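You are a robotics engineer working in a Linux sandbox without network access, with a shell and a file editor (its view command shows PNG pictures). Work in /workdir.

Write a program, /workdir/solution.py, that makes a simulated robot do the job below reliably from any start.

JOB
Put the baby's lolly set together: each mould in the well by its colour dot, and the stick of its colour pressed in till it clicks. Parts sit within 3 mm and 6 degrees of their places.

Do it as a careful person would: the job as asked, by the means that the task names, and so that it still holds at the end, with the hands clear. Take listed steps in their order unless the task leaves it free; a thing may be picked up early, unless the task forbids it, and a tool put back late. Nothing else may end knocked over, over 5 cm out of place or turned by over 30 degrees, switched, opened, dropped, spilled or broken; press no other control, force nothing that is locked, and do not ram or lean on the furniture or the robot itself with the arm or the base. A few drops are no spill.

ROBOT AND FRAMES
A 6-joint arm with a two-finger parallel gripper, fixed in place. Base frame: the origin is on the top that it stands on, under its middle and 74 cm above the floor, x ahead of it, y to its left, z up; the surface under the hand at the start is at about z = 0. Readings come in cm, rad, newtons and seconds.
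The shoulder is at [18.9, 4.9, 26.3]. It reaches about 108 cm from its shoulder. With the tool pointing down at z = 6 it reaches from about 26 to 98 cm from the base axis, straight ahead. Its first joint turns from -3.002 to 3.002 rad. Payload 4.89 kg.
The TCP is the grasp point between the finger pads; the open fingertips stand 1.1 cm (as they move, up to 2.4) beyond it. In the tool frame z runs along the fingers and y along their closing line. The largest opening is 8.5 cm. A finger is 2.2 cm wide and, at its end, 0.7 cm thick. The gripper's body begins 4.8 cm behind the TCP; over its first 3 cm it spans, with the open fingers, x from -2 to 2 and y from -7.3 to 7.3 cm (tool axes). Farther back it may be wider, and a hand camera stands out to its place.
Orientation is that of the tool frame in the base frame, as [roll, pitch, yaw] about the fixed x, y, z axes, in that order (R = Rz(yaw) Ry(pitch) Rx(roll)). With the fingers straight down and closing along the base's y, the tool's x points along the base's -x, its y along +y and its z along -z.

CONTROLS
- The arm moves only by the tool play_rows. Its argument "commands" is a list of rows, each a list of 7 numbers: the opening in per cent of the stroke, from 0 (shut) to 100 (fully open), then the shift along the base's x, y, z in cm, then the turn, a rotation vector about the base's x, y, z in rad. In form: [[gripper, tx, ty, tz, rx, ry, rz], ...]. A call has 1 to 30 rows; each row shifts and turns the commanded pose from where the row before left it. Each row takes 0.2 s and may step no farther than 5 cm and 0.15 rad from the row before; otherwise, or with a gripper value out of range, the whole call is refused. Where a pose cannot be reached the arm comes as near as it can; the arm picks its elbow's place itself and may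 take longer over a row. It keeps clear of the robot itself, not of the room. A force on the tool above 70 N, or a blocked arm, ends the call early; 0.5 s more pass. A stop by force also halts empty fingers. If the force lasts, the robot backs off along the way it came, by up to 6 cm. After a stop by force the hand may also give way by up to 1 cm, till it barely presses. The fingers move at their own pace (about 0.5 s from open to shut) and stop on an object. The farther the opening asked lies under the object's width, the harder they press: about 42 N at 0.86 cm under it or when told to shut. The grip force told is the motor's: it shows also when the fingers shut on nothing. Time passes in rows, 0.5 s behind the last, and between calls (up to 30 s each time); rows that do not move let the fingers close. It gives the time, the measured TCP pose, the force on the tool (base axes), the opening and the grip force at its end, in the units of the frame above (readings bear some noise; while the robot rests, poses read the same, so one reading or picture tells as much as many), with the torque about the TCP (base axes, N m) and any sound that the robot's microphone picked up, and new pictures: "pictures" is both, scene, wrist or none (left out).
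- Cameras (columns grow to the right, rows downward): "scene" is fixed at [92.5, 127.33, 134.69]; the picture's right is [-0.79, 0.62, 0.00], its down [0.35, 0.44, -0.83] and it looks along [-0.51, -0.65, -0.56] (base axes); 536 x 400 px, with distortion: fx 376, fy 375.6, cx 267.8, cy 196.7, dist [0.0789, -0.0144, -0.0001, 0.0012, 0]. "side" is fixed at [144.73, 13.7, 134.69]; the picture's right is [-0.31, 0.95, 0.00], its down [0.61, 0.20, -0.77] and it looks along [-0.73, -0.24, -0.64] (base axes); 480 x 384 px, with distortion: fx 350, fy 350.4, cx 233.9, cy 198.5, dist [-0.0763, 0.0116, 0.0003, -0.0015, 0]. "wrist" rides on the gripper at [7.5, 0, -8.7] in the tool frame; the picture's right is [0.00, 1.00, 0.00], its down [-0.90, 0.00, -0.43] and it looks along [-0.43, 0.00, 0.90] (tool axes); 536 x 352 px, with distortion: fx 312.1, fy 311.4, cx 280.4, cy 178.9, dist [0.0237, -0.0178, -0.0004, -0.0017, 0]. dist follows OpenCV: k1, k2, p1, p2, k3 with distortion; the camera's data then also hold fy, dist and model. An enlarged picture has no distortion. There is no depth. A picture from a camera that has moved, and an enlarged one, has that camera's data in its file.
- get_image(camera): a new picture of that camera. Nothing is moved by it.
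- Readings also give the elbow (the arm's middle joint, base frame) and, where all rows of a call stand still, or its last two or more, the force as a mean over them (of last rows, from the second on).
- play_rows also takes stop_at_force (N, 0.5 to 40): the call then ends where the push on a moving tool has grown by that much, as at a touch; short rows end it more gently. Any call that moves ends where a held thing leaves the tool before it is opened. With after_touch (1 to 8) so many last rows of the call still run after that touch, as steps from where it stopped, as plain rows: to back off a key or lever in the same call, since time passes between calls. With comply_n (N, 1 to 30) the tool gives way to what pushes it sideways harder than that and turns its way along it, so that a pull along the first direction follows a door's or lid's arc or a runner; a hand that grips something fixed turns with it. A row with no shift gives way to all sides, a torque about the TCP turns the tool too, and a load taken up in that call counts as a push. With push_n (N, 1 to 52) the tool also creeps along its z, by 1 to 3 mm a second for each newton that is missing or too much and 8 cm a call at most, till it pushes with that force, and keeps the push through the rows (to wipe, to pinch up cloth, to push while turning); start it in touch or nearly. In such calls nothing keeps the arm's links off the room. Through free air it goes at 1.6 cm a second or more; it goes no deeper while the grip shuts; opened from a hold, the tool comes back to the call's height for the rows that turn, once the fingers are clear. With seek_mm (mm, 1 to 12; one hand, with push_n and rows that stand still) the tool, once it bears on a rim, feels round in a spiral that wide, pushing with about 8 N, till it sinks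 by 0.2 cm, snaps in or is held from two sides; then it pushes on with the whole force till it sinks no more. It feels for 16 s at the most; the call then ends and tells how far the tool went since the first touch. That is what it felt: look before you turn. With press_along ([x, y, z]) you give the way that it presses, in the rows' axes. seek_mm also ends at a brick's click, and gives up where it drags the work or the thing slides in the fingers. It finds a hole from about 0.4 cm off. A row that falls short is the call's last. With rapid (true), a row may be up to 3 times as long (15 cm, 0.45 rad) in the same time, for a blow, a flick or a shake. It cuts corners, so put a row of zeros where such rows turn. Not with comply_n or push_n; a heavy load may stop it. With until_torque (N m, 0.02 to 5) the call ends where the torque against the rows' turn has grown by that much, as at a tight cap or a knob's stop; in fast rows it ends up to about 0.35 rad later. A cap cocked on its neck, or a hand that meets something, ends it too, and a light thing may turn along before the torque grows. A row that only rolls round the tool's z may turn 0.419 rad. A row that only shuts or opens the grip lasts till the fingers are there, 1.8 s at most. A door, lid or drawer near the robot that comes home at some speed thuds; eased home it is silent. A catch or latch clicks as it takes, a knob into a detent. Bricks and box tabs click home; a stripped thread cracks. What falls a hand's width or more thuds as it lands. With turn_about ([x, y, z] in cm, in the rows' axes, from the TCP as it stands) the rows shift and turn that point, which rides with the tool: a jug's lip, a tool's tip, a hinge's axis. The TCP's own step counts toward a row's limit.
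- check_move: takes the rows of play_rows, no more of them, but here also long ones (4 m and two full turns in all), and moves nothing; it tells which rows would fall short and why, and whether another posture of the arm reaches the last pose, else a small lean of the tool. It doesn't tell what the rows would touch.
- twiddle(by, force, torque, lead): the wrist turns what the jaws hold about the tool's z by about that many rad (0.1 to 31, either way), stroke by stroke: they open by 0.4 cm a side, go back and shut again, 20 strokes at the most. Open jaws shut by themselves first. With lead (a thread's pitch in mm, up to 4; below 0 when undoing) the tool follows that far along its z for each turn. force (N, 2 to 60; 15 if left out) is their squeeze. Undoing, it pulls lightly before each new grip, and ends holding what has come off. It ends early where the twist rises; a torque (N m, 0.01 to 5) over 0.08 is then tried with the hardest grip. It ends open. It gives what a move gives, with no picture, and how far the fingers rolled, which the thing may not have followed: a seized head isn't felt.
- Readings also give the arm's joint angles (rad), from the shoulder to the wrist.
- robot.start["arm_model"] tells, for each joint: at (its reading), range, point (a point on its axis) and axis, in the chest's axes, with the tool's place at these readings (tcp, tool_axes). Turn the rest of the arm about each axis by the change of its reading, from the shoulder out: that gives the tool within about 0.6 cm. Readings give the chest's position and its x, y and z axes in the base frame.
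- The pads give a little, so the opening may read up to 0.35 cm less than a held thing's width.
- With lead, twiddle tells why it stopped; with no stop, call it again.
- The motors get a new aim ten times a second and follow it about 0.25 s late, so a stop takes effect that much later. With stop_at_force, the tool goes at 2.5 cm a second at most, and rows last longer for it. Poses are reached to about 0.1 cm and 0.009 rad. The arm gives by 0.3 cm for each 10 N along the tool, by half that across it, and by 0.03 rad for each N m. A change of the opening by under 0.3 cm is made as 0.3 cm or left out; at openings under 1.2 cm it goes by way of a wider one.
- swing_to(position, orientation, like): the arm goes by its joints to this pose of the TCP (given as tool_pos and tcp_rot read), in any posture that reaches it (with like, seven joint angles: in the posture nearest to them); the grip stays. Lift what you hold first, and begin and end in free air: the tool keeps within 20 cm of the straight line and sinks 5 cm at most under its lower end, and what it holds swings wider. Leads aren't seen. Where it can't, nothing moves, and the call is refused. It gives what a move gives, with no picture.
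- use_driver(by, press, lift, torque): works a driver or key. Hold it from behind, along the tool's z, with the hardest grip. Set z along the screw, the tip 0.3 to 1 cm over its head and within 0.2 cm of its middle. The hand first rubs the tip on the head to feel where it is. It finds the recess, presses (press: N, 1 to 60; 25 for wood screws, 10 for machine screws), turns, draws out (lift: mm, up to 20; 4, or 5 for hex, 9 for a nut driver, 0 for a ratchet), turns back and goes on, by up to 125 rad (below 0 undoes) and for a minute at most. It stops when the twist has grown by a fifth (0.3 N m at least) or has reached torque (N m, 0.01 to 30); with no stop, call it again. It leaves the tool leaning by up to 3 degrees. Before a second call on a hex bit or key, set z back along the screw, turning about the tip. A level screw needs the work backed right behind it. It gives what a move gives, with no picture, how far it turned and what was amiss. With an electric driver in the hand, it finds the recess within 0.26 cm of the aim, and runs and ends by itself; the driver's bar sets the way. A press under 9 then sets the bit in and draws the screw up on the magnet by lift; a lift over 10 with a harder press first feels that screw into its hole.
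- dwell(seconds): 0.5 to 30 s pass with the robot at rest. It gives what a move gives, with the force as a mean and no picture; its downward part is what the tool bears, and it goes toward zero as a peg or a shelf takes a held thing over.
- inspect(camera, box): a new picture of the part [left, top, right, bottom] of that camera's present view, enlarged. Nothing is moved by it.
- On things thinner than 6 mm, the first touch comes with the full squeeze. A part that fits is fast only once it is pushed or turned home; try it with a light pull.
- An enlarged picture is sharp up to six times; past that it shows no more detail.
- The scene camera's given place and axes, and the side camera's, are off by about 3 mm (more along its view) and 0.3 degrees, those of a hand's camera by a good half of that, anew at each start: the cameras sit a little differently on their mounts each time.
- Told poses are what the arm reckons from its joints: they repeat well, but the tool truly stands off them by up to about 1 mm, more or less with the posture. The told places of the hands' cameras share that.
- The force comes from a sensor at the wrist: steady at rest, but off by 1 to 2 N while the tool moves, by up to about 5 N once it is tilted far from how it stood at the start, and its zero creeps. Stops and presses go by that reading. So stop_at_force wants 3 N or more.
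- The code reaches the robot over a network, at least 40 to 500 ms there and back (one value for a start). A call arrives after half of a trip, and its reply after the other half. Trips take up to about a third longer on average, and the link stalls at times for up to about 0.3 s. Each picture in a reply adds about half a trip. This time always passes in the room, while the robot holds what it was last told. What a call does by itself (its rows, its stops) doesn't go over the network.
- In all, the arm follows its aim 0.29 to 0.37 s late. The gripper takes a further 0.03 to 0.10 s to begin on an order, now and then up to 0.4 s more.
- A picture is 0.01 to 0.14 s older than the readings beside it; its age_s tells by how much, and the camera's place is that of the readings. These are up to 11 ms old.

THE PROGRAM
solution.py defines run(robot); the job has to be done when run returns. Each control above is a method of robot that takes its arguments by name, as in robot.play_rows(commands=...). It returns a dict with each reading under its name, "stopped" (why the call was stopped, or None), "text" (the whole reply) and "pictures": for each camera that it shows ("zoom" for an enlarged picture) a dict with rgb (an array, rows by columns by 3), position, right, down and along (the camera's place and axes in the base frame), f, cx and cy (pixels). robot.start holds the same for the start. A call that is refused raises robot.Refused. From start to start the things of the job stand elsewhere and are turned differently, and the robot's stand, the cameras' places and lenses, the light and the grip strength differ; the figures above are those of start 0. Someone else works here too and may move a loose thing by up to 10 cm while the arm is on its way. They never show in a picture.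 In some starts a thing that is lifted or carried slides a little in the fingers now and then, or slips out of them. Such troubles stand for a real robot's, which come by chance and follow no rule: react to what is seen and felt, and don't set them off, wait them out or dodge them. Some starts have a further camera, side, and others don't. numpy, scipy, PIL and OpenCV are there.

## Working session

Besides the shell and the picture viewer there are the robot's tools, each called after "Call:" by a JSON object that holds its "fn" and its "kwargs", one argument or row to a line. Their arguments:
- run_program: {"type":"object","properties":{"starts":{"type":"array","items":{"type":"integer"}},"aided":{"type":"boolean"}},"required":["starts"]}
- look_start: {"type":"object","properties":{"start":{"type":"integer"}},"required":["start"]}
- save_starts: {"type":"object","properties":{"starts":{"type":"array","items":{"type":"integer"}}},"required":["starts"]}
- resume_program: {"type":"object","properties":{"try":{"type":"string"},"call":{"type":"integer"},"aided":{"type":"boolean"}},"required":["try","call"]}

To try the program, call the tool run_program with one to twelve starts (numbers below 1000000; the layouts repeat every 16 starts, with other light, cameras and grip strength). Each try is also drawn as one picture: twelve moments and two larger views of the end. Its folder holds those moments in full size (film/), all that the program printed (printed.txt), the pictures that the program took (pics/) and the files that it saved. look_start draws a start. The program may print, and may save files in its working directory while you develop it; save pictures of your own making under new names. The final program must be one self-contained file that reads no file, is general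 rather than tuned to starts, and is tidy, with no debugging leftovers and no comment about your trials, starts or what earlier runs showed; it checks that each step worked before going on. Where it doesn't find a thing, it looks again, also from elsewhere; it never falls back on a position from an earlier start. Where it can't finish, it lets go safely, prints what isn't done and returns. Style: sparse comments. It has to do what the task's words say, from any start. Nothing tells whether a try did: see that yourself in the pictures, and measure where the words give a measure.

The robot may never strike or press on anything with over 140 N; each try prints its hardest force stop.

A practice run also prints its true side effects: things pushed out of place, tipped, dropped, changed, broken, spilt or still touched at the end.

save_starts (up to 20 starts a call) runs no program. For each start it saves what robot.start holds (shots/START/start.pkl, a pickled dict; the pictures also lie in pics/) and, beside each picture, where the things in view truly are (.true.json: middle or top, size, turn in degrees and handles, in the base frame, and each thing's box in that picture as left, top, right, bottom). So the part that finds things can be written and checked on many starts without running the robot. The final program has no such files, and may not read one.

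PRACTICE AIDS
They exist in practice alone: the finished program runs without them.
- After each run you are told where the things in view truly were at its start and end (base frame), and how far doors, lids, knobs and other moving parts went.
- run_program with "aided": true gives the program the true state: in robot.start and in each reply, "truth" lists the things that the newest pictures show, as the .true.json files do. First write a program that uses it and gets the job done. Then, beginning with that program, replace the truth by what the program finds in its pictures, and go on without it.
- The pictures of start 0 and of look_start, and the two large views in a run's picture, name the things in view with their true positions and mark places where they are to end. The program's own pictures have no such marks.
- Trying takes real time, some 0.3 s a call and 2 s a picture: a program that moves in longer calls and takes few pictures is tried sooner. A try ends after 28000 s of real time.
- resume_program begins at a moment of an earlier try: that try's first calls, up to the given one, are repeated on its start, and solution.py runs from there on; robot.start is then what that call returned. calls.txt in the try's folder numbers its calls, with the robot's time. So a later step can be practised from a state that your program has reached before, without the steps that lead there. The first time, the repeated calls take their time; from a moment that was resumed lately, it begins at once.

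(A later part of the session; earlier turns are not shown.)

View /tmp/wrist0.png

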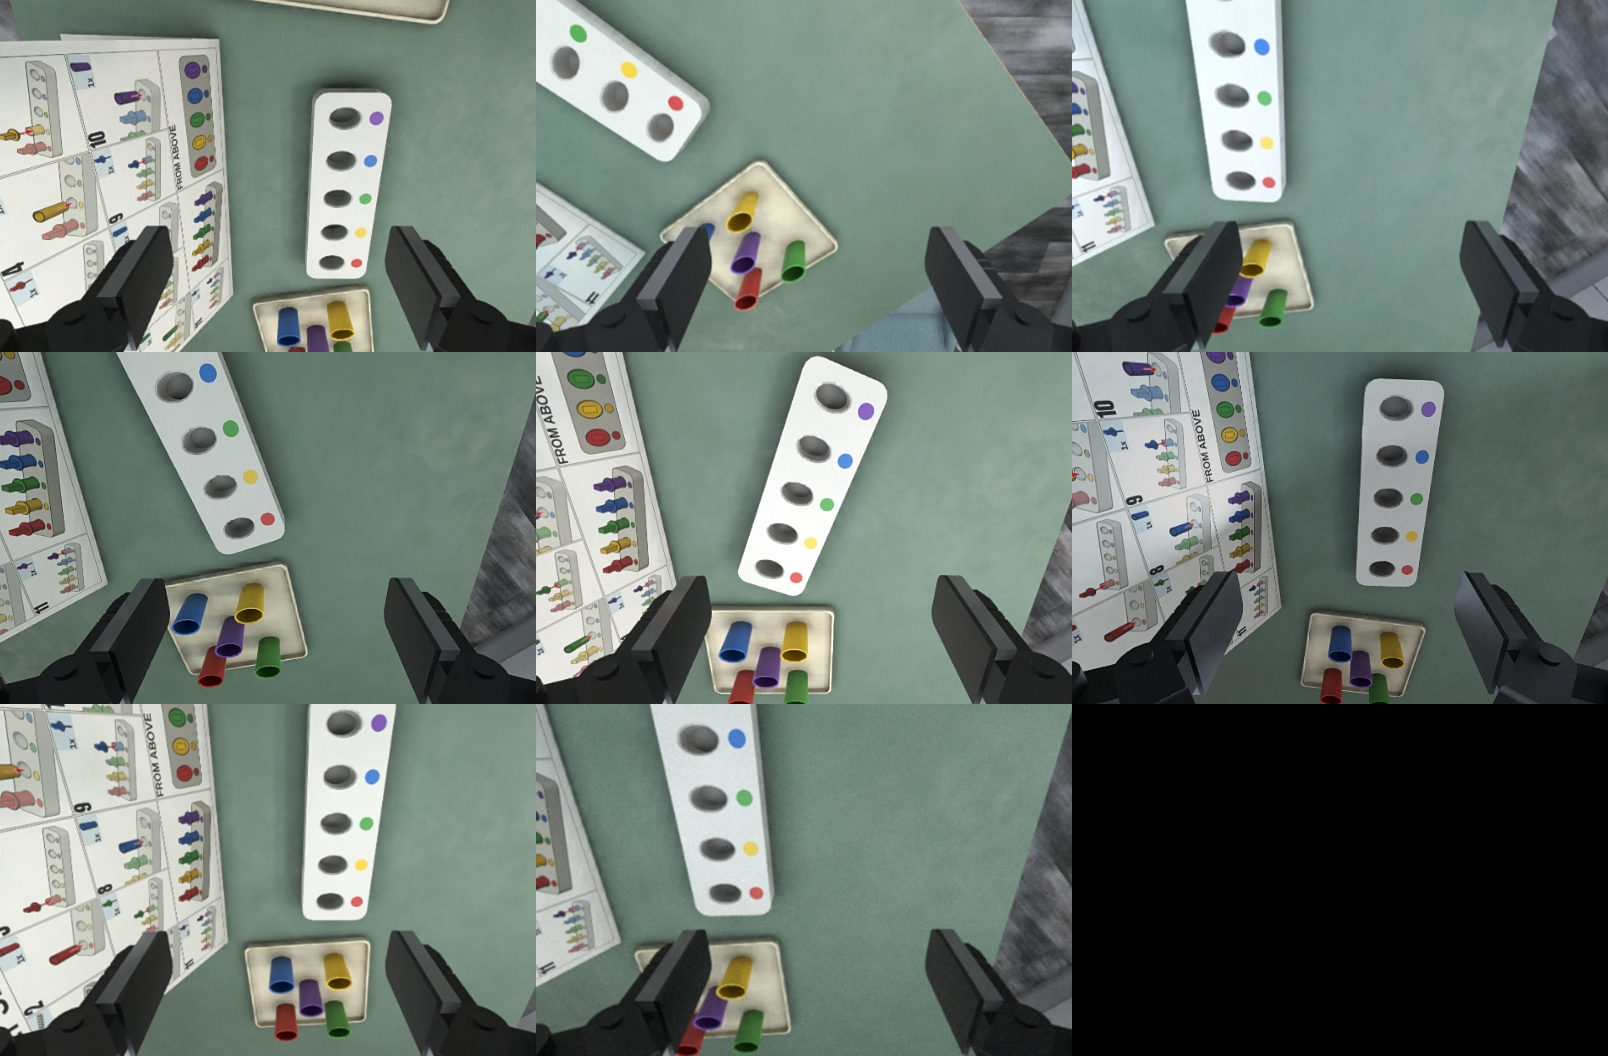

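View /tmp/wrist1.png

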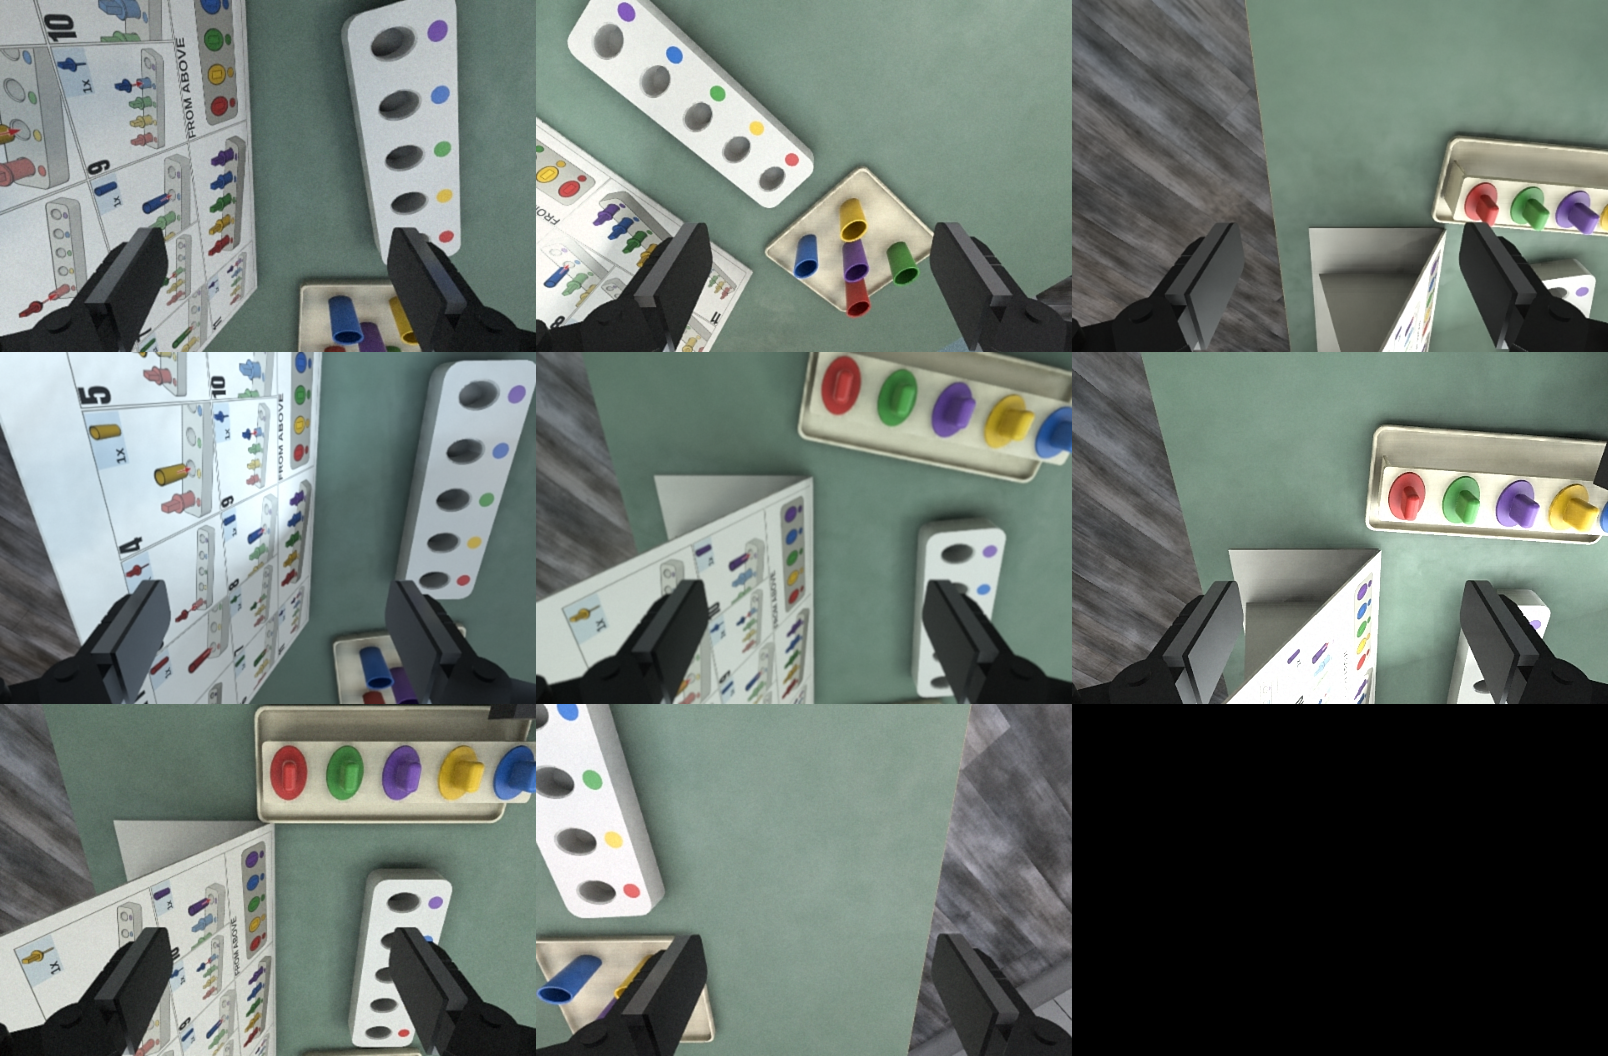

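View /tmp/scene0.png

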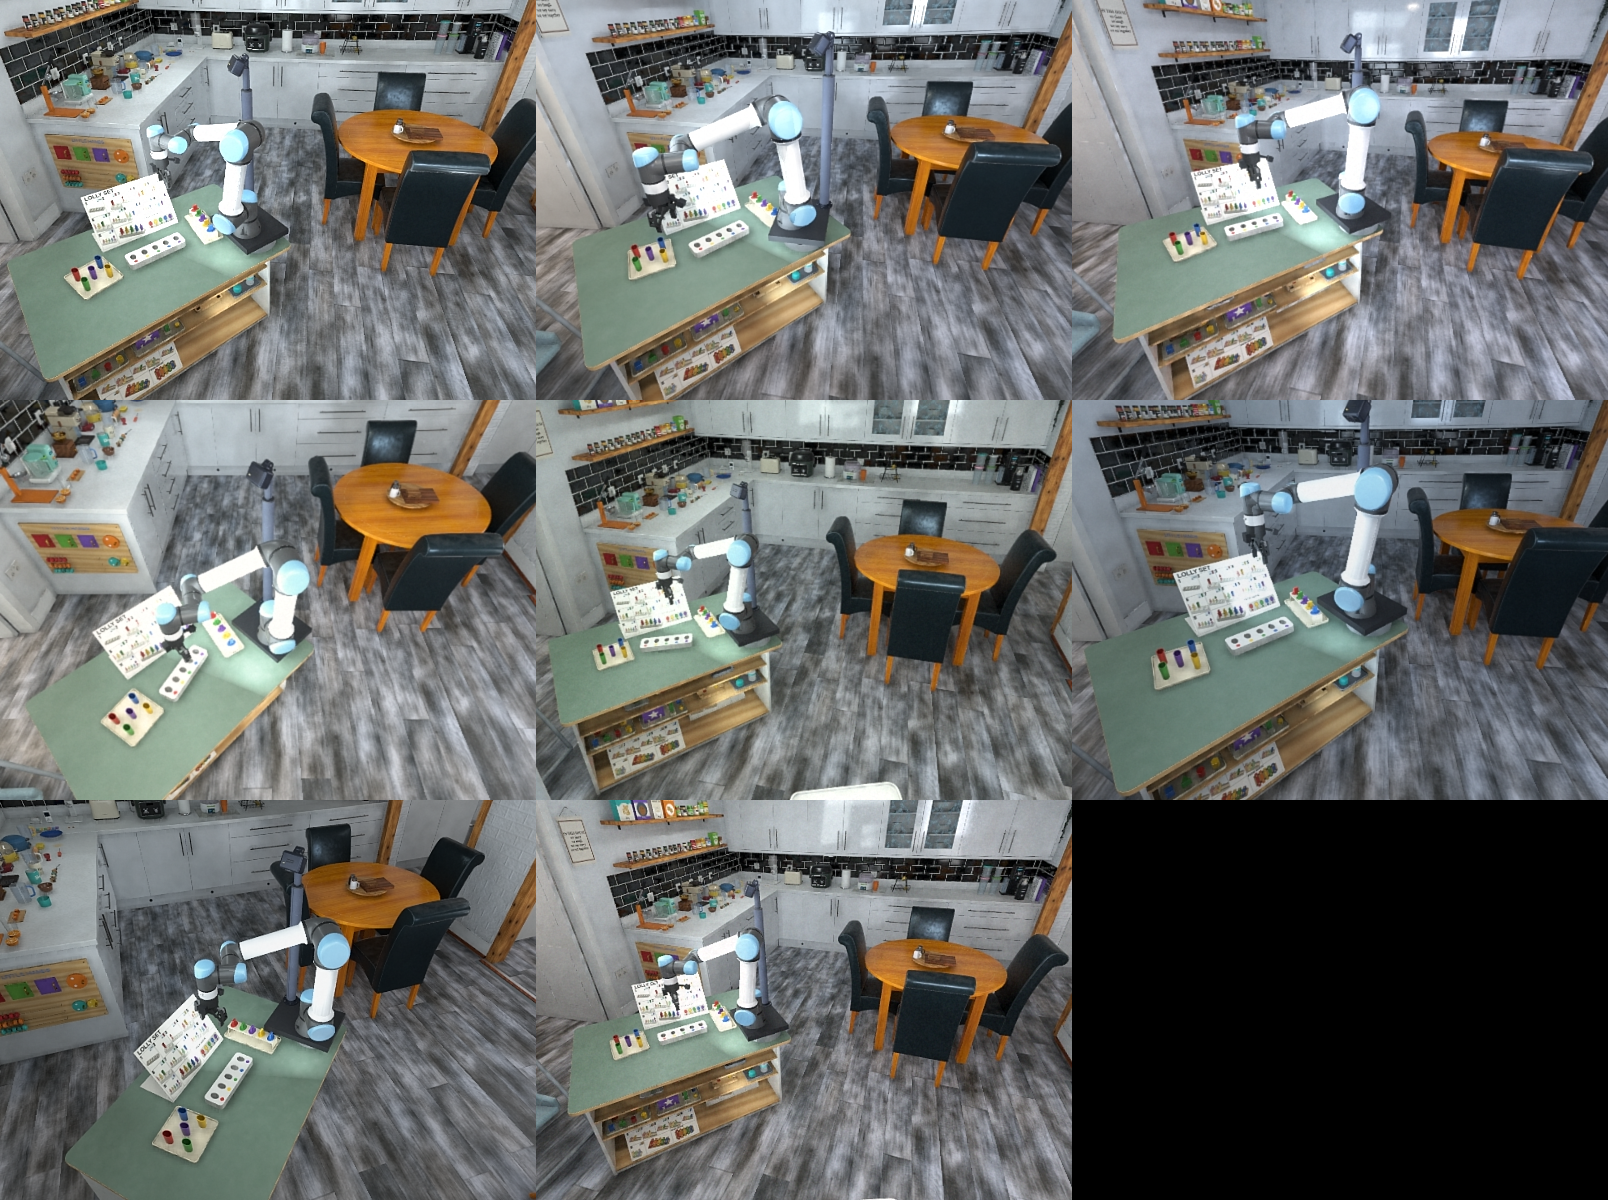

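Call:
{"fn": "look_start", "kwargs": {
  "start": 9
}}

```text
time: 0.0
tool_pos: [43.02, 20.12, 31.66]
tcp_rot: [-3.141, 0.0, -3.14]
contact_force: [-0.1, 0.1, 0.0]
moment: [-0.02, -0.02, 0.0]
grip_width: 8.52
grasp_force: 0.1
joint angles: [0.175, -0.173, 0.0, 2.063, 1.89, 1.571, 0.173]
elbow: [-1.29, -0.63, 68.2]
chest position: [0.01, 0.01, 26.3]
chest axes: [[1.0, 0.0, 0.0], [0.0, 1.0, 0.0], [0.0, 0.0, 1.0]]
pictures: runs/002_start9/pics/000_scene.png, runs/002_start9/pics/000_wrist.png, runs/002_start9/pics/000_side.png
```

```bash
cd /workdir; python3 -c "
from PIL import Image
im=Image.open('runs/002_start9/pics/000_wrist.png'); im.resize((im.size[0]*2,im.size[1]*2),Image.LANCZOS).save('/tmp/a.png')
"
```

```text
(no output)
```

View /tmp/a.png

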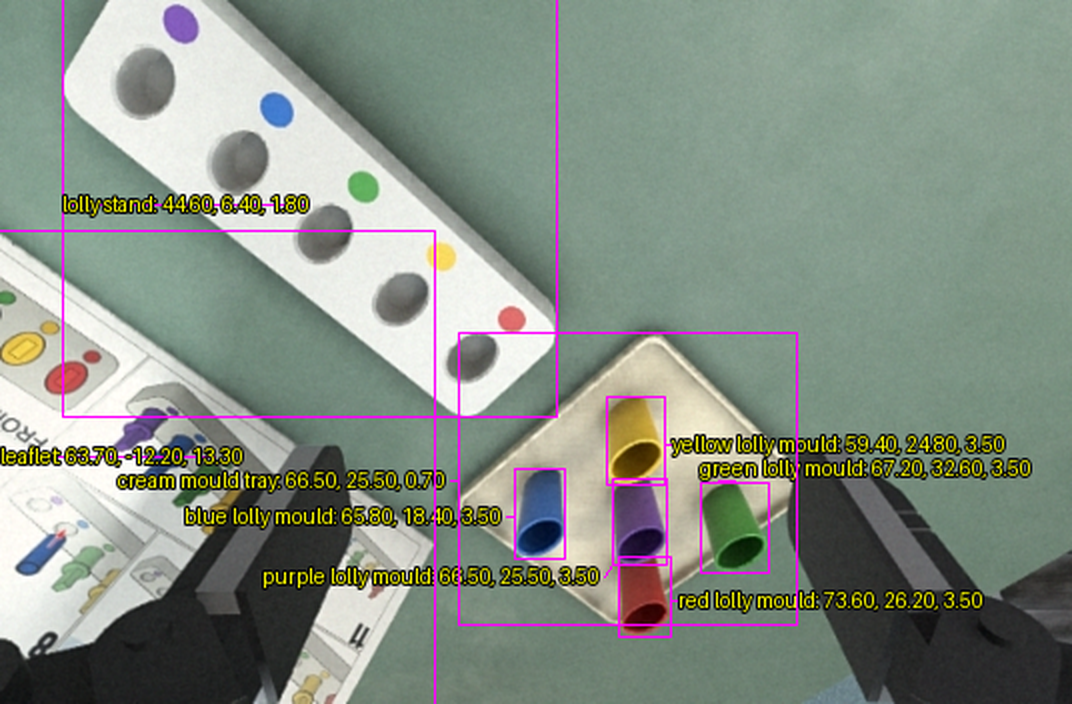

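```bash
mkdir -p /workdir/dev; cd /workdir; cat > dev/lib0.py <<'EOF'
import numpy as np, pickle, cv2
from scipy.spatial.transform import Rotation as Rot

def down(yaw, lean=0.0):
    return Rot.from_euler('z', yaw) * Rot.from_euler('y', lean) * Rot.from_euler('xyz', [np.pi, 0, np.pi])

class Arm:
    def __init__(s, robot):
        s.r = robot; s.last = robot.start; s.g = 100.0; s.n = 0
    @property
    def p(s): return np.array(s.last['tool_pos'], float)
    @property
    def R(s): return Rot.from_euler('xyz', s.last['tcp_rot'])
    def rows(s, rows, **k):
        s.last = s.r.play_rows(commands=[[float(v) for v in r] for r in rows], **k)
        return s.last
    def go(s, p, R=None, step=4.0, g=None, **k):
        if g is not None: s.g = g
        d = np.array(p, float) - s.p
        w = ((R if R is not None else s.R) * s.R.inv()).as_rotvec()
        n = int(max(1, np.ceil(np.linalg.norm(d) / step), np.ceil(np.linalg.norm(w) / 0.14)))
        rows = [[s.g, *(d / n), *(w / n)]] * n
        for i in range(0, n, 30):
            s.rows(rows[i:i + 30], **k)
        print('go', np.round(p, 2), '->', s.last['tool_pos'], s.last['tcp_rot'], s.last['contact_force'], s.last['stopped'], s.last['joint angles'])
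        return s.last
    def save(s, name, rep):
        pickle.dump(rep, open(name + '.pkl', 'wb'))
        return rep
    def shot(s, name, cam='wrist'):
        return s.save(name, s.r.get_image(camera=cam))
    def zoom(s, name, box, cam='wrist'):
        return s.save(name, s.r.inspect(camera=cam, box=[int(b) for b in box]))

def truth(rep):
    t = rep['truth']
    if isinstance(t, dict): t = t['things']
    return {x['name']: x for x in t}
EOF
cat dev/lib0.py > solution.py; cat >> solution.py <<'EOF'

def run(robot):
    a = Arm(robot)
    print(robot.start['truth'])
    r = a.zoom('leaf_scene', [76, 170, 186, 256], 'scene'); print(r['text']); print({k: (v if k != 'rgb' else v.shape) for k, v in r['pictures']['zoom'].items()}); print(r.keys())
    a.go([46.7, -12, 30], down(0))
    a.go([46.7, -16, 28], down(-np.pi / 2, -0.55))
    print(a.last['text'])
    a.shot('leaf')
    r = a.zoom('leafz', [0, 0, 536, 352]); print(r['text']); print({k: (v if k != 'rgb' else v.shape) for k, v in r['pictures']['zoom'].items()})
    a.zoom('leafz1', [60, 0, 300, 200])
    a.zoom('leafz2', [260, 0, 500, 200])
    a.go([46.7, -16, 28], down(0))
    a.go([46.7, -23.5, 12], down(0))
    a.shot('stand')
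    a.zoom('standz', [180, 60, 380, 260])
    a.go([72, -22, 14], down(0))
    a.shot('mould')
    a.zoom('mouldz', [180, 60, 380, 260])
    a.go([50, -22, 20], down(0))
    a.go([20, -27, 20], down(0))
    a.go([17, -27, 15], down(-0.1))
    a.shot('stick')
    a.zoom('stickz', [180, 60, 380, 260])
    a.go([30, -27, 22], down(-0.1))
EOF
```

```text
(no output)
```

Call:
{"fn": "run_program", "kwargs": {
  "starts": [0],
  "aided": true
}}

```text
start 0: the program ran to its end; ended at 26 s after 20 calls; force stops 0; side effects: none; picture: runs/003_start0/film.png
truly, at the start (base frame, cm): lolly stand middle [46.7, -23.5, 1.8], turned 180.0 degrees; red lolly mould middle [83.2, -29.0, 3.5], turned -170.0 degrees; yellow lolly mould middle [70.8, -22.1, 3.5], turned -170.0 degrees; green lolly mould middle [81.6, -20.1, 3.5], turned -170.0 degrees; blue lolly mould middle [72.4, -30.9, 3.5], turned -170.0 degrees; purple lolly mould middle [77.0, -25.5, 3.5], turned -170.0 degrees; red lolly stick middle [15.8, -37.7, 5.1], turned -96.0 degrees; yellow lolly stick middle [17.6, -21.6, 5.1], turned -96.0 degrees; green lolly stick middle [16.4, -32.3, 5.1], turned -96.0 degrees; blue lolly stick middle [18.2, -16.2, 5.1], turned -96.0 degrees; purple lolly stick middle [17.0, -27.0, 5.1], turned -96.0 degrees; leaflet middle [46.9, -50.1, 13.3], turned 179.0 degrees; cream stick tray middle [17.0, -27.0, 2.8], turned 174.0 degrees
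truly, at the end (base frame, cm): lolly stand middle [46.7, -23.5, 1.8], turned 180.0 degrees; red lolly mould middle [83.2, -29.0, 3.5], turned -170.0 degrees; yellow lolly mould middle [70.8, -22.1, 3.5], turned -170.0 degrees; green lolly mould middle [81.6, -20.1, 3.5], turned -170.0 degrees; blue lolly mould middle [72.4, -30.9, 3.5], turned -170.0 degrees; purple lolly mould middle [77.0, -25.5, 3.5], turned -170.0 degrees; red lolly stick middle [15.8, -37.7, 5.1], turned -96.0 degrees; yellow lolly stick middle [17.6, -21.6, 5.1], turned -96.0 degrees; green lolly stick middle [16.4, -32.3, 5.1], turned -96.0 degrees; blue lolly stick middle [18.2, -16.2, 5.1], turned -96.0 degrees; purple lolly stick middle [17.0, -27.0, 5.1], turned -96.0 degrees; cream stick tray middle [17.0, -27.0, 2.8], turned 174.0 degrees; leaflet middle [46.9, -50.1, 13.3], turned 179.0 degrees
 stick tray', 'centre': [17.0, -27.0, 2.8], 'size': [12.0, 28.5, 5.6], 'yaw': 174.0, 'tilt': 0, 'foot_top_z': [0.0, 5.6]}]
4.62 times; it has an f, cx and cy of its own
{'position': array([ 92.5 , 127.33, 134.69]), 'right': array([-0.785 ,  0.6194,  0.    ]), 'down': array([ 0.3476,  0.4405, -0.8277]), 'along': array([-0.5127, -0.6498, -0.5612]), 'f': 1736.1, 'cx': 891.2, 'cy': 122.8, 'age_s': 0.1, 'rgb': (396, 536, 3)}
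dict_keys(['stopped', 'text', '4.62 times; it has an f, cx and cy of its own', 'truth', 'pictures'])
go [ 46.7 -12.   30. ] -> [46.64, -11.95, 29.99] [-3.138, -0.002, -3.14] [-0.8, -0.3, 0.2] None [-0.606, -0.15, 0.0, 2.089, 1.941, 1.574, -0.606]
go [ 46.7 -16.   28. ] -> [46.8, -16.05, 27.9] [3.135, 0.55, 1.567] [-0.3, 0.4, 0.2] None [-0.417, -0.075, 0.0, 2.26, 2.435, 2.066, 1.091]
time: 6.0
tool_pos: [46.8, -16.05, 27.9]
tcp_rot: [3.135, 0.55, 1.567]
contact_force: [-0.3, 0.4, 0.2]
moment: [0.0, 0.01, 0.02]
grip_width: 8.51
grasp_force: 0.1
joint angles: [-0.417, -0.075, 0.0, 2.26, 2.435, 2.066, 1.091]
elbow: [3.41, 1.9, 68.71]
joints allow a turn about the tool's z of: [1.92, -4.014]
chest position: [0.01, -0.01, 26.31]
chest axes: [[1.0, 0.0, 0.0], [0.0, 1.0, 0.0], [0.0, 0.0, 1.0]]
1.00 times; it has an f, cx and cy of its own
{'position': array([46.83, -5.03, 31.39]), 'right': array([ 1.    , -0.0017,  0.0036]), 'down': array([-0.004 , -0.5452,  0.8383]), 'along': array([ 5.000e-04, -8.383e-01, -5.452e-01]), 'f': 311.6, 'cx': 278.7, 'cy': 178.1, 'age_s': 0.122, 'rgb': (351, 536, 3)}
go [ 46.7 -16.   28. ] -> [46.67, -16.05, 28.0] [3.138, 0.002, -3.135] [-0.1, -0.6, -0.2] None [-0.689, -0.094, 0.0, 2.096, 2.002, 1.567, -0.696]
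go [ 46.7 -23.5  12. ] -> [46.69, -23.49, 12.05] [-3.138, -0.003, 3.138] [-0.4, -0.1, 0.3] None [-0.81, 0.265, 0.0, 2.22, 2.485, 1.576, -0.806]
go [ 72 -22  14] -> [72.08, -21.96, 14.01] [-3.138, 0.0, 3.138] [-1.0, -0.1, 0.0] None [-0.513, 0.651, 0.0, 1.511, 2.164, 1.574, -0.51]
go [ 50 -22  20] -> [49.95, -22.0, 19.97] [3.14, 0.007, -3.136] [0.2, -0.2, 0.0] None [-0.744, 0.148, 0.0, 2.087, 2.239, 1.566, -0.749]
go [ 20 -27  20] -> [20.04, -26.99, 19.96] [3.14, 0.0, 3.138] [-0.6, 0.0, -0.5] None [-1.546, -0.367, 0.0, 2.527, 2.159, 1.571, -1.545]
go [ 17 -27  15] -> [17.02, -27.02, 15.1] [-3.14, -0.005, 3.042] [0.0, -0.1, 0.0] None [-1.656, -0.276, 0.0, 2.639, 2.365, 1.576, -1.557]
go [ 30 -27  22] -> [30.1, -27.02, 21.96] [3.14, 0.0, 3.042] [-0.2, -0.1, -0.2] None [-1.223, -0.215, 0.0, 2.37, 2.155, 1.569, -1.124]
```

```bash
cd /workdir; ls -R runs/003_start0 | head -60; cat runs/003_start0/calls.txt
```

```text
runs/003_start0:
calls.txt
film
film.png
leaf.pkl
leaf_scene.pkl
leafz.pkl
leafz1.pkl
leafz2.pkl
mould.pkl
mouldz.pkl
pics
printed.txt
solution.py
stand.pkl
standz.pkl
stick.pkl
stickz.pkl

runs/003_start0/film:
00_0s.png
01_0s.png
02_6s.png
03_6s.png
04_13s.png
05_13s.png
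06_19s.png
07_19s.png
08_26s.png
09_26s.png
10_26s.png
11_26s.png

runs/003_start0/pics:
000_scene.json
000_scene.png
000_side.json
000_side.png
000_wrist.json
000_wrist.png
001_zoom.json
001_zoom.png
005_wrist.json
005_wrist.png
006_zoom.json
006_zoom.png
007_zoom.json
007_zoom.png
008_zoom.json
008_zoom.png
012_wrist.json
012_wrist.png
013_zoom.json
013_zoom.png
015_wrist.json
015_wrist.png
016_zoom.json
016_zoom.png
021_wrist.json
021_wrist.png
1 0.2 s inspect
2 2.7 s play_rows
3 6.0 s play_rows
4 6.3 s get_image
5 6.7 s inspect
6 7.1 s inspect
7 7.5 s inspect
8 11.0 s play_rows
9 13.0 s play_rows
10 13.2 s get_image
11 13.7 s inspect
12 16.2 s play_rows
13 16.4 s get_image
14 16.8 s inspect
15 19.1 s play_rows
16 21.8 s play_rows
17 23.2 s play_rows
18 23.4 s get_image
19 23.8 s inspect
20 25.7 s play_rows
```

```bash
cd /workdir; cat > dev/mont.py <<'EOF'
import sys,pickle
from PIL import Image
def load(f):
    if f.endswith('.pkl'):
        r=pickle.load(open(f,'rb')); return Image.fromarray(list(r['pictures'].values())[0]['rgb'])
    return Image.open(f).convert('RGB')
out,cols,scale=sys.argv[1],int(sys.argv[2]),float(sys.argv[3])
ims=[load(f) for f in sys.argv[4:]]
ims=[i.resize((int(i.size[0]*scale),int(i.size[1]*scale)),Image.LANCZOS) for i in ims]
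W=max(i.size[0] for i in ims);H=max(i.size[1] for i in ims)
m=Image.new('RGB',(W*cols,H*((len(ims)+cols-1)//cols)))
for k,im in enumerate(ims): m.paste(im,((k%cols)*W,(k//cols)*H))
m.save(out)
EOF
cd runs/003_start0; python3 ../../dev/mont.py /tmp/a.png 2 1.3 leaf_scene.pkl leaf.pkl leafz1.pkl leafz2.pkl;  python3 ../../dev/mont.py /tmp/b.png 3 1 stand.pkl mould.pkl stick.pkl standz.pkl mouldz.pkl stickz.pkl
```

```text
(no output)
```

View /tmp/a.png

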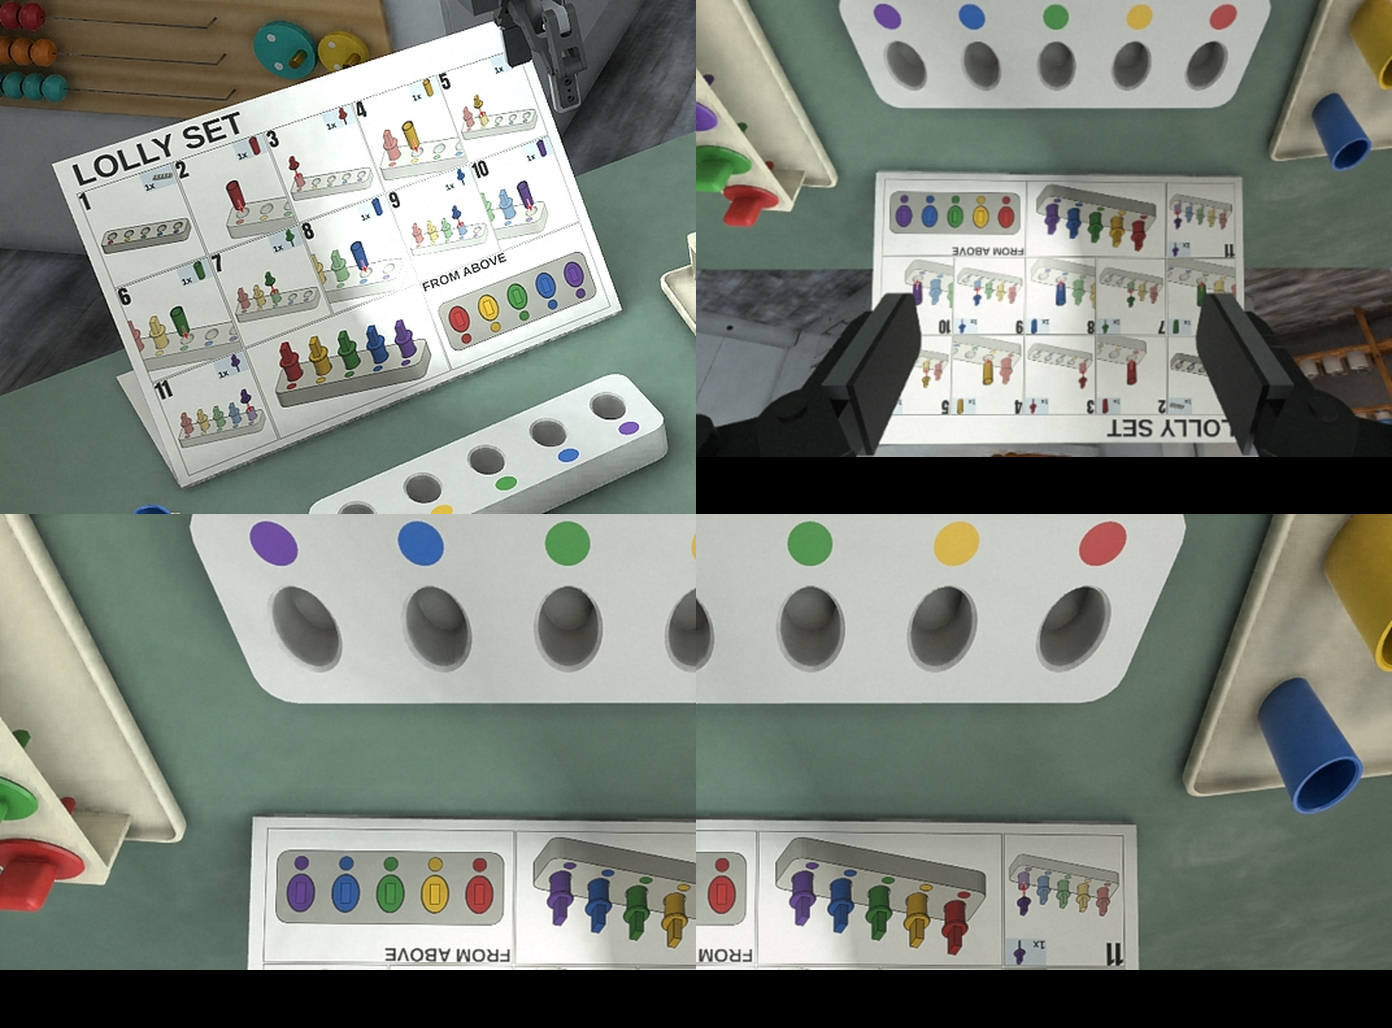

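View /tmp/b.png

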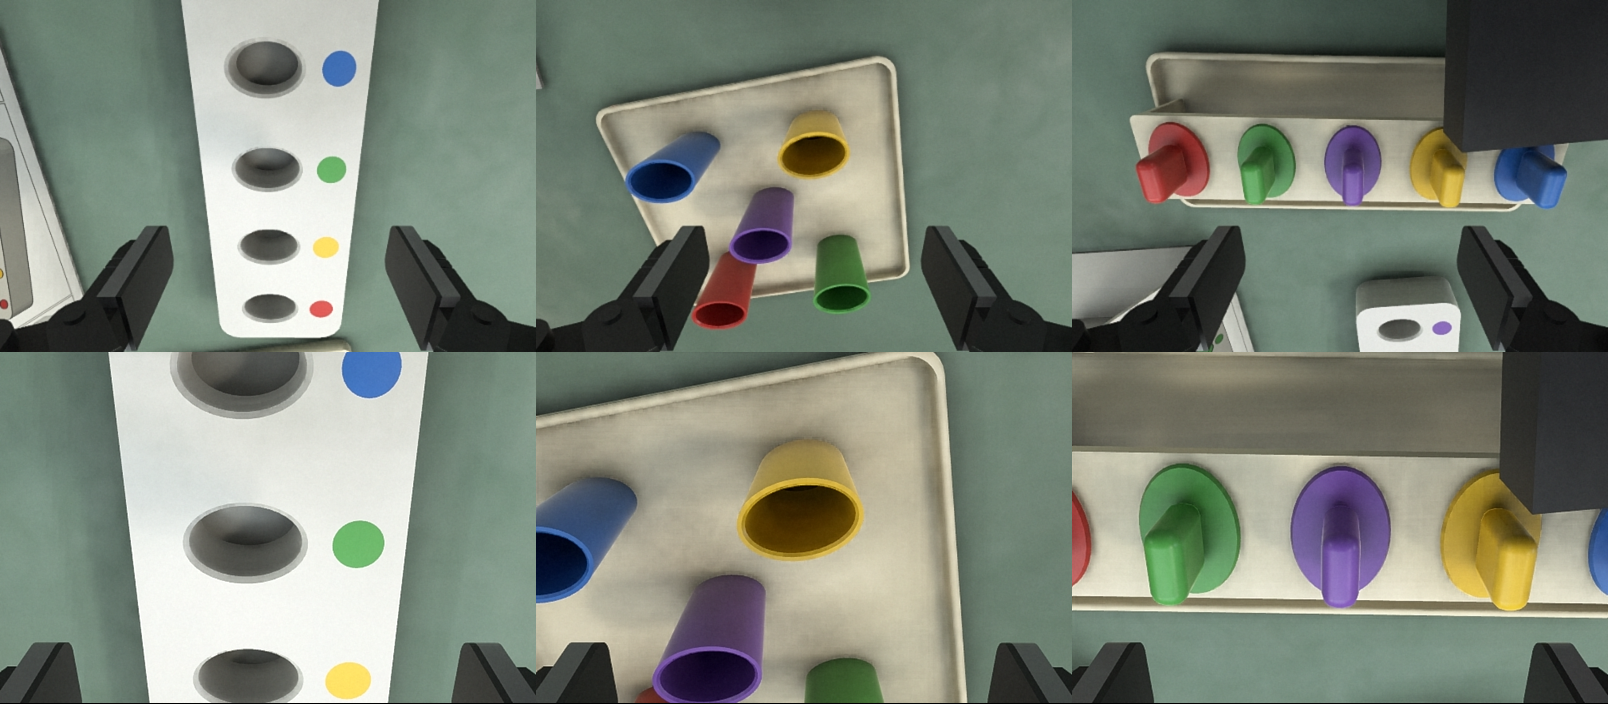

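View /workdir/runs/003_start0/film.png

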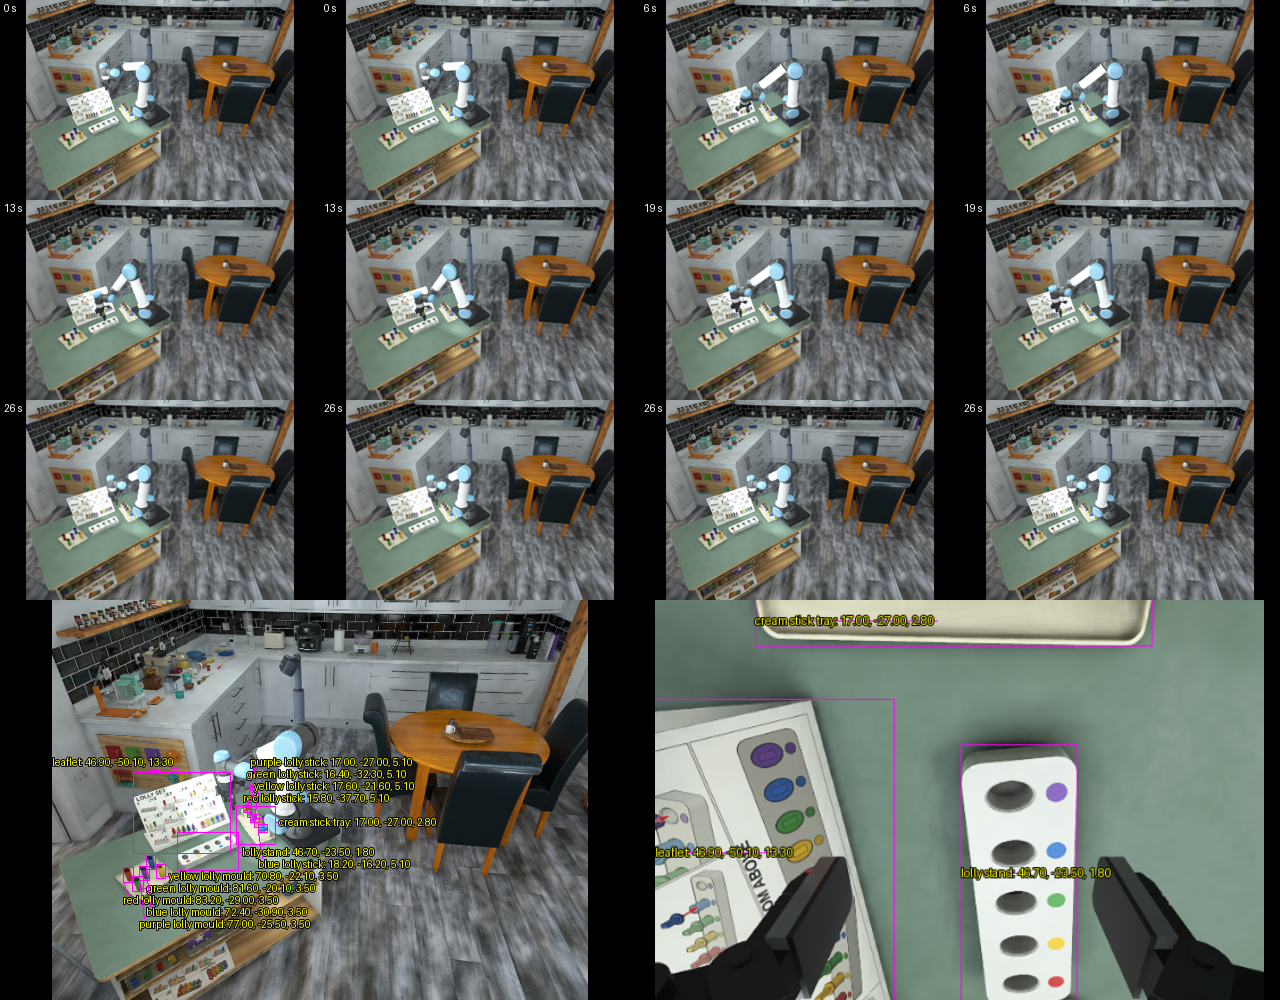

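```bash
cd /workdir; cat dev/lib0.py > solution.py; cat >> solution.py <<'EOF'

def proj(pic, P):
    d = np.array(P, float) - pic['position']
    return np.array([pic['cx'] + pic['f'] * (d @ pic['right']) / (d @ pic['along']), pic['cy'] + pic['f'] * (d @ pic['down']) / (d @ pic['along'])])

def run(robot):
    a = Arm(robot)
    T = truth(robot.start)
    def zz(name, cam, P, h):
        c = proj(robot.start['pictures'][cam], P)
        a.zoom(name, [c[0] - h, c[1] - h * .75, c[0] + h, c[1] + h * .75], cam)
    zz('plate_scene', 'scene', [8, -10, 8], 60); zz('plate_side', 'side', [8, -10, 8], 50)
    a.go([40, -22, 22], down(0))
    def chk(p, R, g=40):
        d = np.array(p, float) - a.p
        w = (R * a.R.inv()).as_rotvec()
        r = robot.check_move(commands=[[g, d[0], d[1], 0, *map(float, w)], [g, 0, 0, d[2], 0, 0, 0]])
        print(np.round(p, 1), r['text'].replace('\n', ' | '))
        return r
    for yaw0, yaws in ((0, [0, 0.5, -0.5]), (-1.57, [-1.57]), (-2.5, [np.pi, np.pi + 0.5, np.pi - 0.5]), (1.4, [1.4])):
        a.go([40, -22, 22], down(yaw0))
        print(a.last['text'])
        for yaw in yaws:
            print('yaw', yaw)
            for p in ([18.2, -16.2, 8], [18.0, -11, 8], [20.9, -8.1, 8], [22.9, -13.2, 8], [14.3, -37.5, 8], [88.7, -24.5, 6], [87.3, -34.7, 6]):
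                r = chk(p, down(yaw))
        a.go([40, -22, 22], down(-1.0))
    print(r.keys())
    a.go([45, 5, 25], down(-1.57 + .3))
    for g in (100, 45, 30, 14, 0):
        a.g = g
        a.rows([[g, 0, 0, 0, 0, 0, 0]] * 3)
        print(g, a.last['grip_width'], a.last['grasp_force'])
        zz('fing_scene%d' % g, 'scene', a.p + [0, 0, 4], 30)
        zz('fing_side%d' % g, 'side', a.p + [0, 0, 4], 30)
        a.shot('fing_wrist%d' % g)
EOF
```

```text
(no output)
```

Call:
{"fn": "run_program", "kwargs": {
  "starts": [0],
  "aided": true
}}

```text
start 0: the program ran to its end; ended at 59 s after 88 calls; force stops 0; side effects: none; picture: runs/004_start0/film.png
truly, at the start (base frame, cm): lolly stand middle [46.7, -23.5, 1.8], turned 180.0 degrees; red lolly mould middle [83.2, -29.0, 3.5], turned -170.0 degrees; yellow lolly mould middle [70.8, -22.1, 3.5], turned -170.0 degrees; green lolly mould middle [81.6, -20.1, 3.5], turned -170.0 degrees; blue lolly mould middle [72.4, -30.9, 3.5], turned -170.0 degrees; purple lolly mould middle [77.0, -25.5, 3.5], turned -170.0 degrees; red lolly stick middle [15.8, -37.7, 5.1], turned -96.0 degrees; yellow lolly stick middle [17.6, -21.6, 5.1], turned -96.0 degrees; green lolly stick middle [16.4, -32.3, 5.1], turned -96.0 degrees; blue lolly stick middle [18.2, -16.2, 5.1], turned -96.0 degrees; purple lolly stick middle [17.0, -27.0, 5.1], turned -96.0 degrees; leaflet middle [46.9, -50.1, 13.3], turned 179.0 degrees; cream stick tray middle [17.0, -27.0, 2.8], turned 174.0 degrees
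truly, at the end (base frame, cm): lolly stand middle [46.7, -23.5, 1.8], turned 180.0 degrees; red lolly mould middle [83.2, -29.0, 3.5], turned -170.0 degrees; yellow lolly mould middle [70.8, -22.1, 3.5], turned -170.0 degrees; green lolly mould middle [81.6, -20.1, 3.5], turned -170.0 degrees; blue lolly mould middle [72.4, -30.9, 3.5], turned -170.0 degrees; purple lolly mould middle [77.0, -25.5, 3.5], turned -170.0 degrees; red lolly stick middle [15.8, -37.7, 5.1], turned -96.0 degrees; yellow lolly stick middle [17.6, -21.6, 5.1], turned -96.0 degrees; green lolly stick middle [16.4, -32.3, 5.1], turned -96.0 degrees; blue lolly stick middle [18.2, -16.2, 5.1], turned -96.0 degrees; purple lolly stick middle [17.0, -27.0, 5.1], turned -96.0 degrees
er posture of the arm reaches the last pose)
[ 14.3 -37.5   8. ] every row is in reach
[ 88.7 -24.5   6. ] would fall short: row 1, 2 (row 1: joint 6 at its end (1 is at the shoulder); short by 4.5 cm and 0.122 rad; no clear posture reaches the last pose from here; it does with the tool turned by [-0.244, -0.07, 0.0] rad about the base axes)
[ 87.3 -34.7   6. ] every row is in reach
go [ 40 -22  22] -> [40.02, -22.02, 22.0] [-3.142, 0.0, 2.143] [0.0, -0.4, 0.2] None [-0.913, -0.093, 0.0, 2.272, 2.178, 1.571, 0.087]
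go [ 40 -22  22] -> [40.04, -22.02, 22.03] [3.14, -0.002, -1.742] [0.1, -0.5, -0.5] None [-0.909, -0.093, 0.0, 2.271, 2.178, 1.573, -2.309]
time: 35.0
tool_pos: [40.04, -22.02, 22.03]
tcp_rot: [3.14, -0.002, -1.742]
contact_force: [0.1, -0.5, -0.5]
moment: [0.07, 0.0, 0.0]
grip_width: 8.51
grasp_force: 0.0
joint angles: [-0.909, -0.093, 0.0, 2.271, 2.178, 1.573, -2.309]
elbow: [4.2, 3.5, 68.58]
joints allow a turn about the tool's z of: [5.236, -0.698]
chest position: [0.01, -0.01, 26.31]
chest axes: [[1.0, 0.0, 0.0], [0.0, 1.0, 0.0], [0.0, 0.0, 1.0]]
yaw 1.4
[ 18.2 -16.2   8. ] would fall short: row 2 (row 2: the arm would meet the robot's body; short by 8.9 cm and 0.0 rad; no clear posture reaches the last pose from here)
[ 18. -11.   8.] would fall short: row 1, 2 (row 1: the arm would meet the robot's body; short by 2.9 cm and 0.0 rad; no clear posture reaches the last pose from here)
[20.9 -8.1  8. ] would fall short: row 1, 2 (row 1: the arm would meet the robot's body; short by 2.1 cm and 0.0 rad; no clear posture reaches the last pose from here; it does with the tool turned by [-0.157, 0.209, 0.0] rad about the base axes)
[ 22.9 -13.2   8. ] would fall short: row 2 (row 2: the arm would meet the robot's body; short by 8.2 cm and 0.0 rad; another posture of the arm reaches the last pose)
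[ 14.3 -37.5   8. ] would fall short: row 1, 2 (row 1: joint 6 at its end (1 is at the shoulder); short by 1.8 cm and 0.0 rad; another posture of the arm reaches the last pose)
[ 88.7 -24.5   6. ] every row is in reach
[ 87.3 -34.7   6. ] every row is in reach
go [ 40 -22  22] -> [40.0, -22.07, 22.0] [-3.141, 0.0, 2.14] [-0.1, 0.0, 0.1] None [-0.913, -0.093, 0.0, 2.272, 2.18, 1.571, 0.089]
dict_keys(['stopped', 'text', 'every row is in reach', 'truth', 'pictures'])
go [45  5 25] -> [44.92, 5.07, 25.02] [-3.138, 0.007, 1.866] [-0.3, -0.4, 0.5] None [-0.215, -0.175, 0.0, 2.25, 2.075, 1.578, 1.061]
100 8.51 0.1
45 3.85 0.1
30 2.53 0.0
14 1.23 0.0
0 0.0 31.9
```

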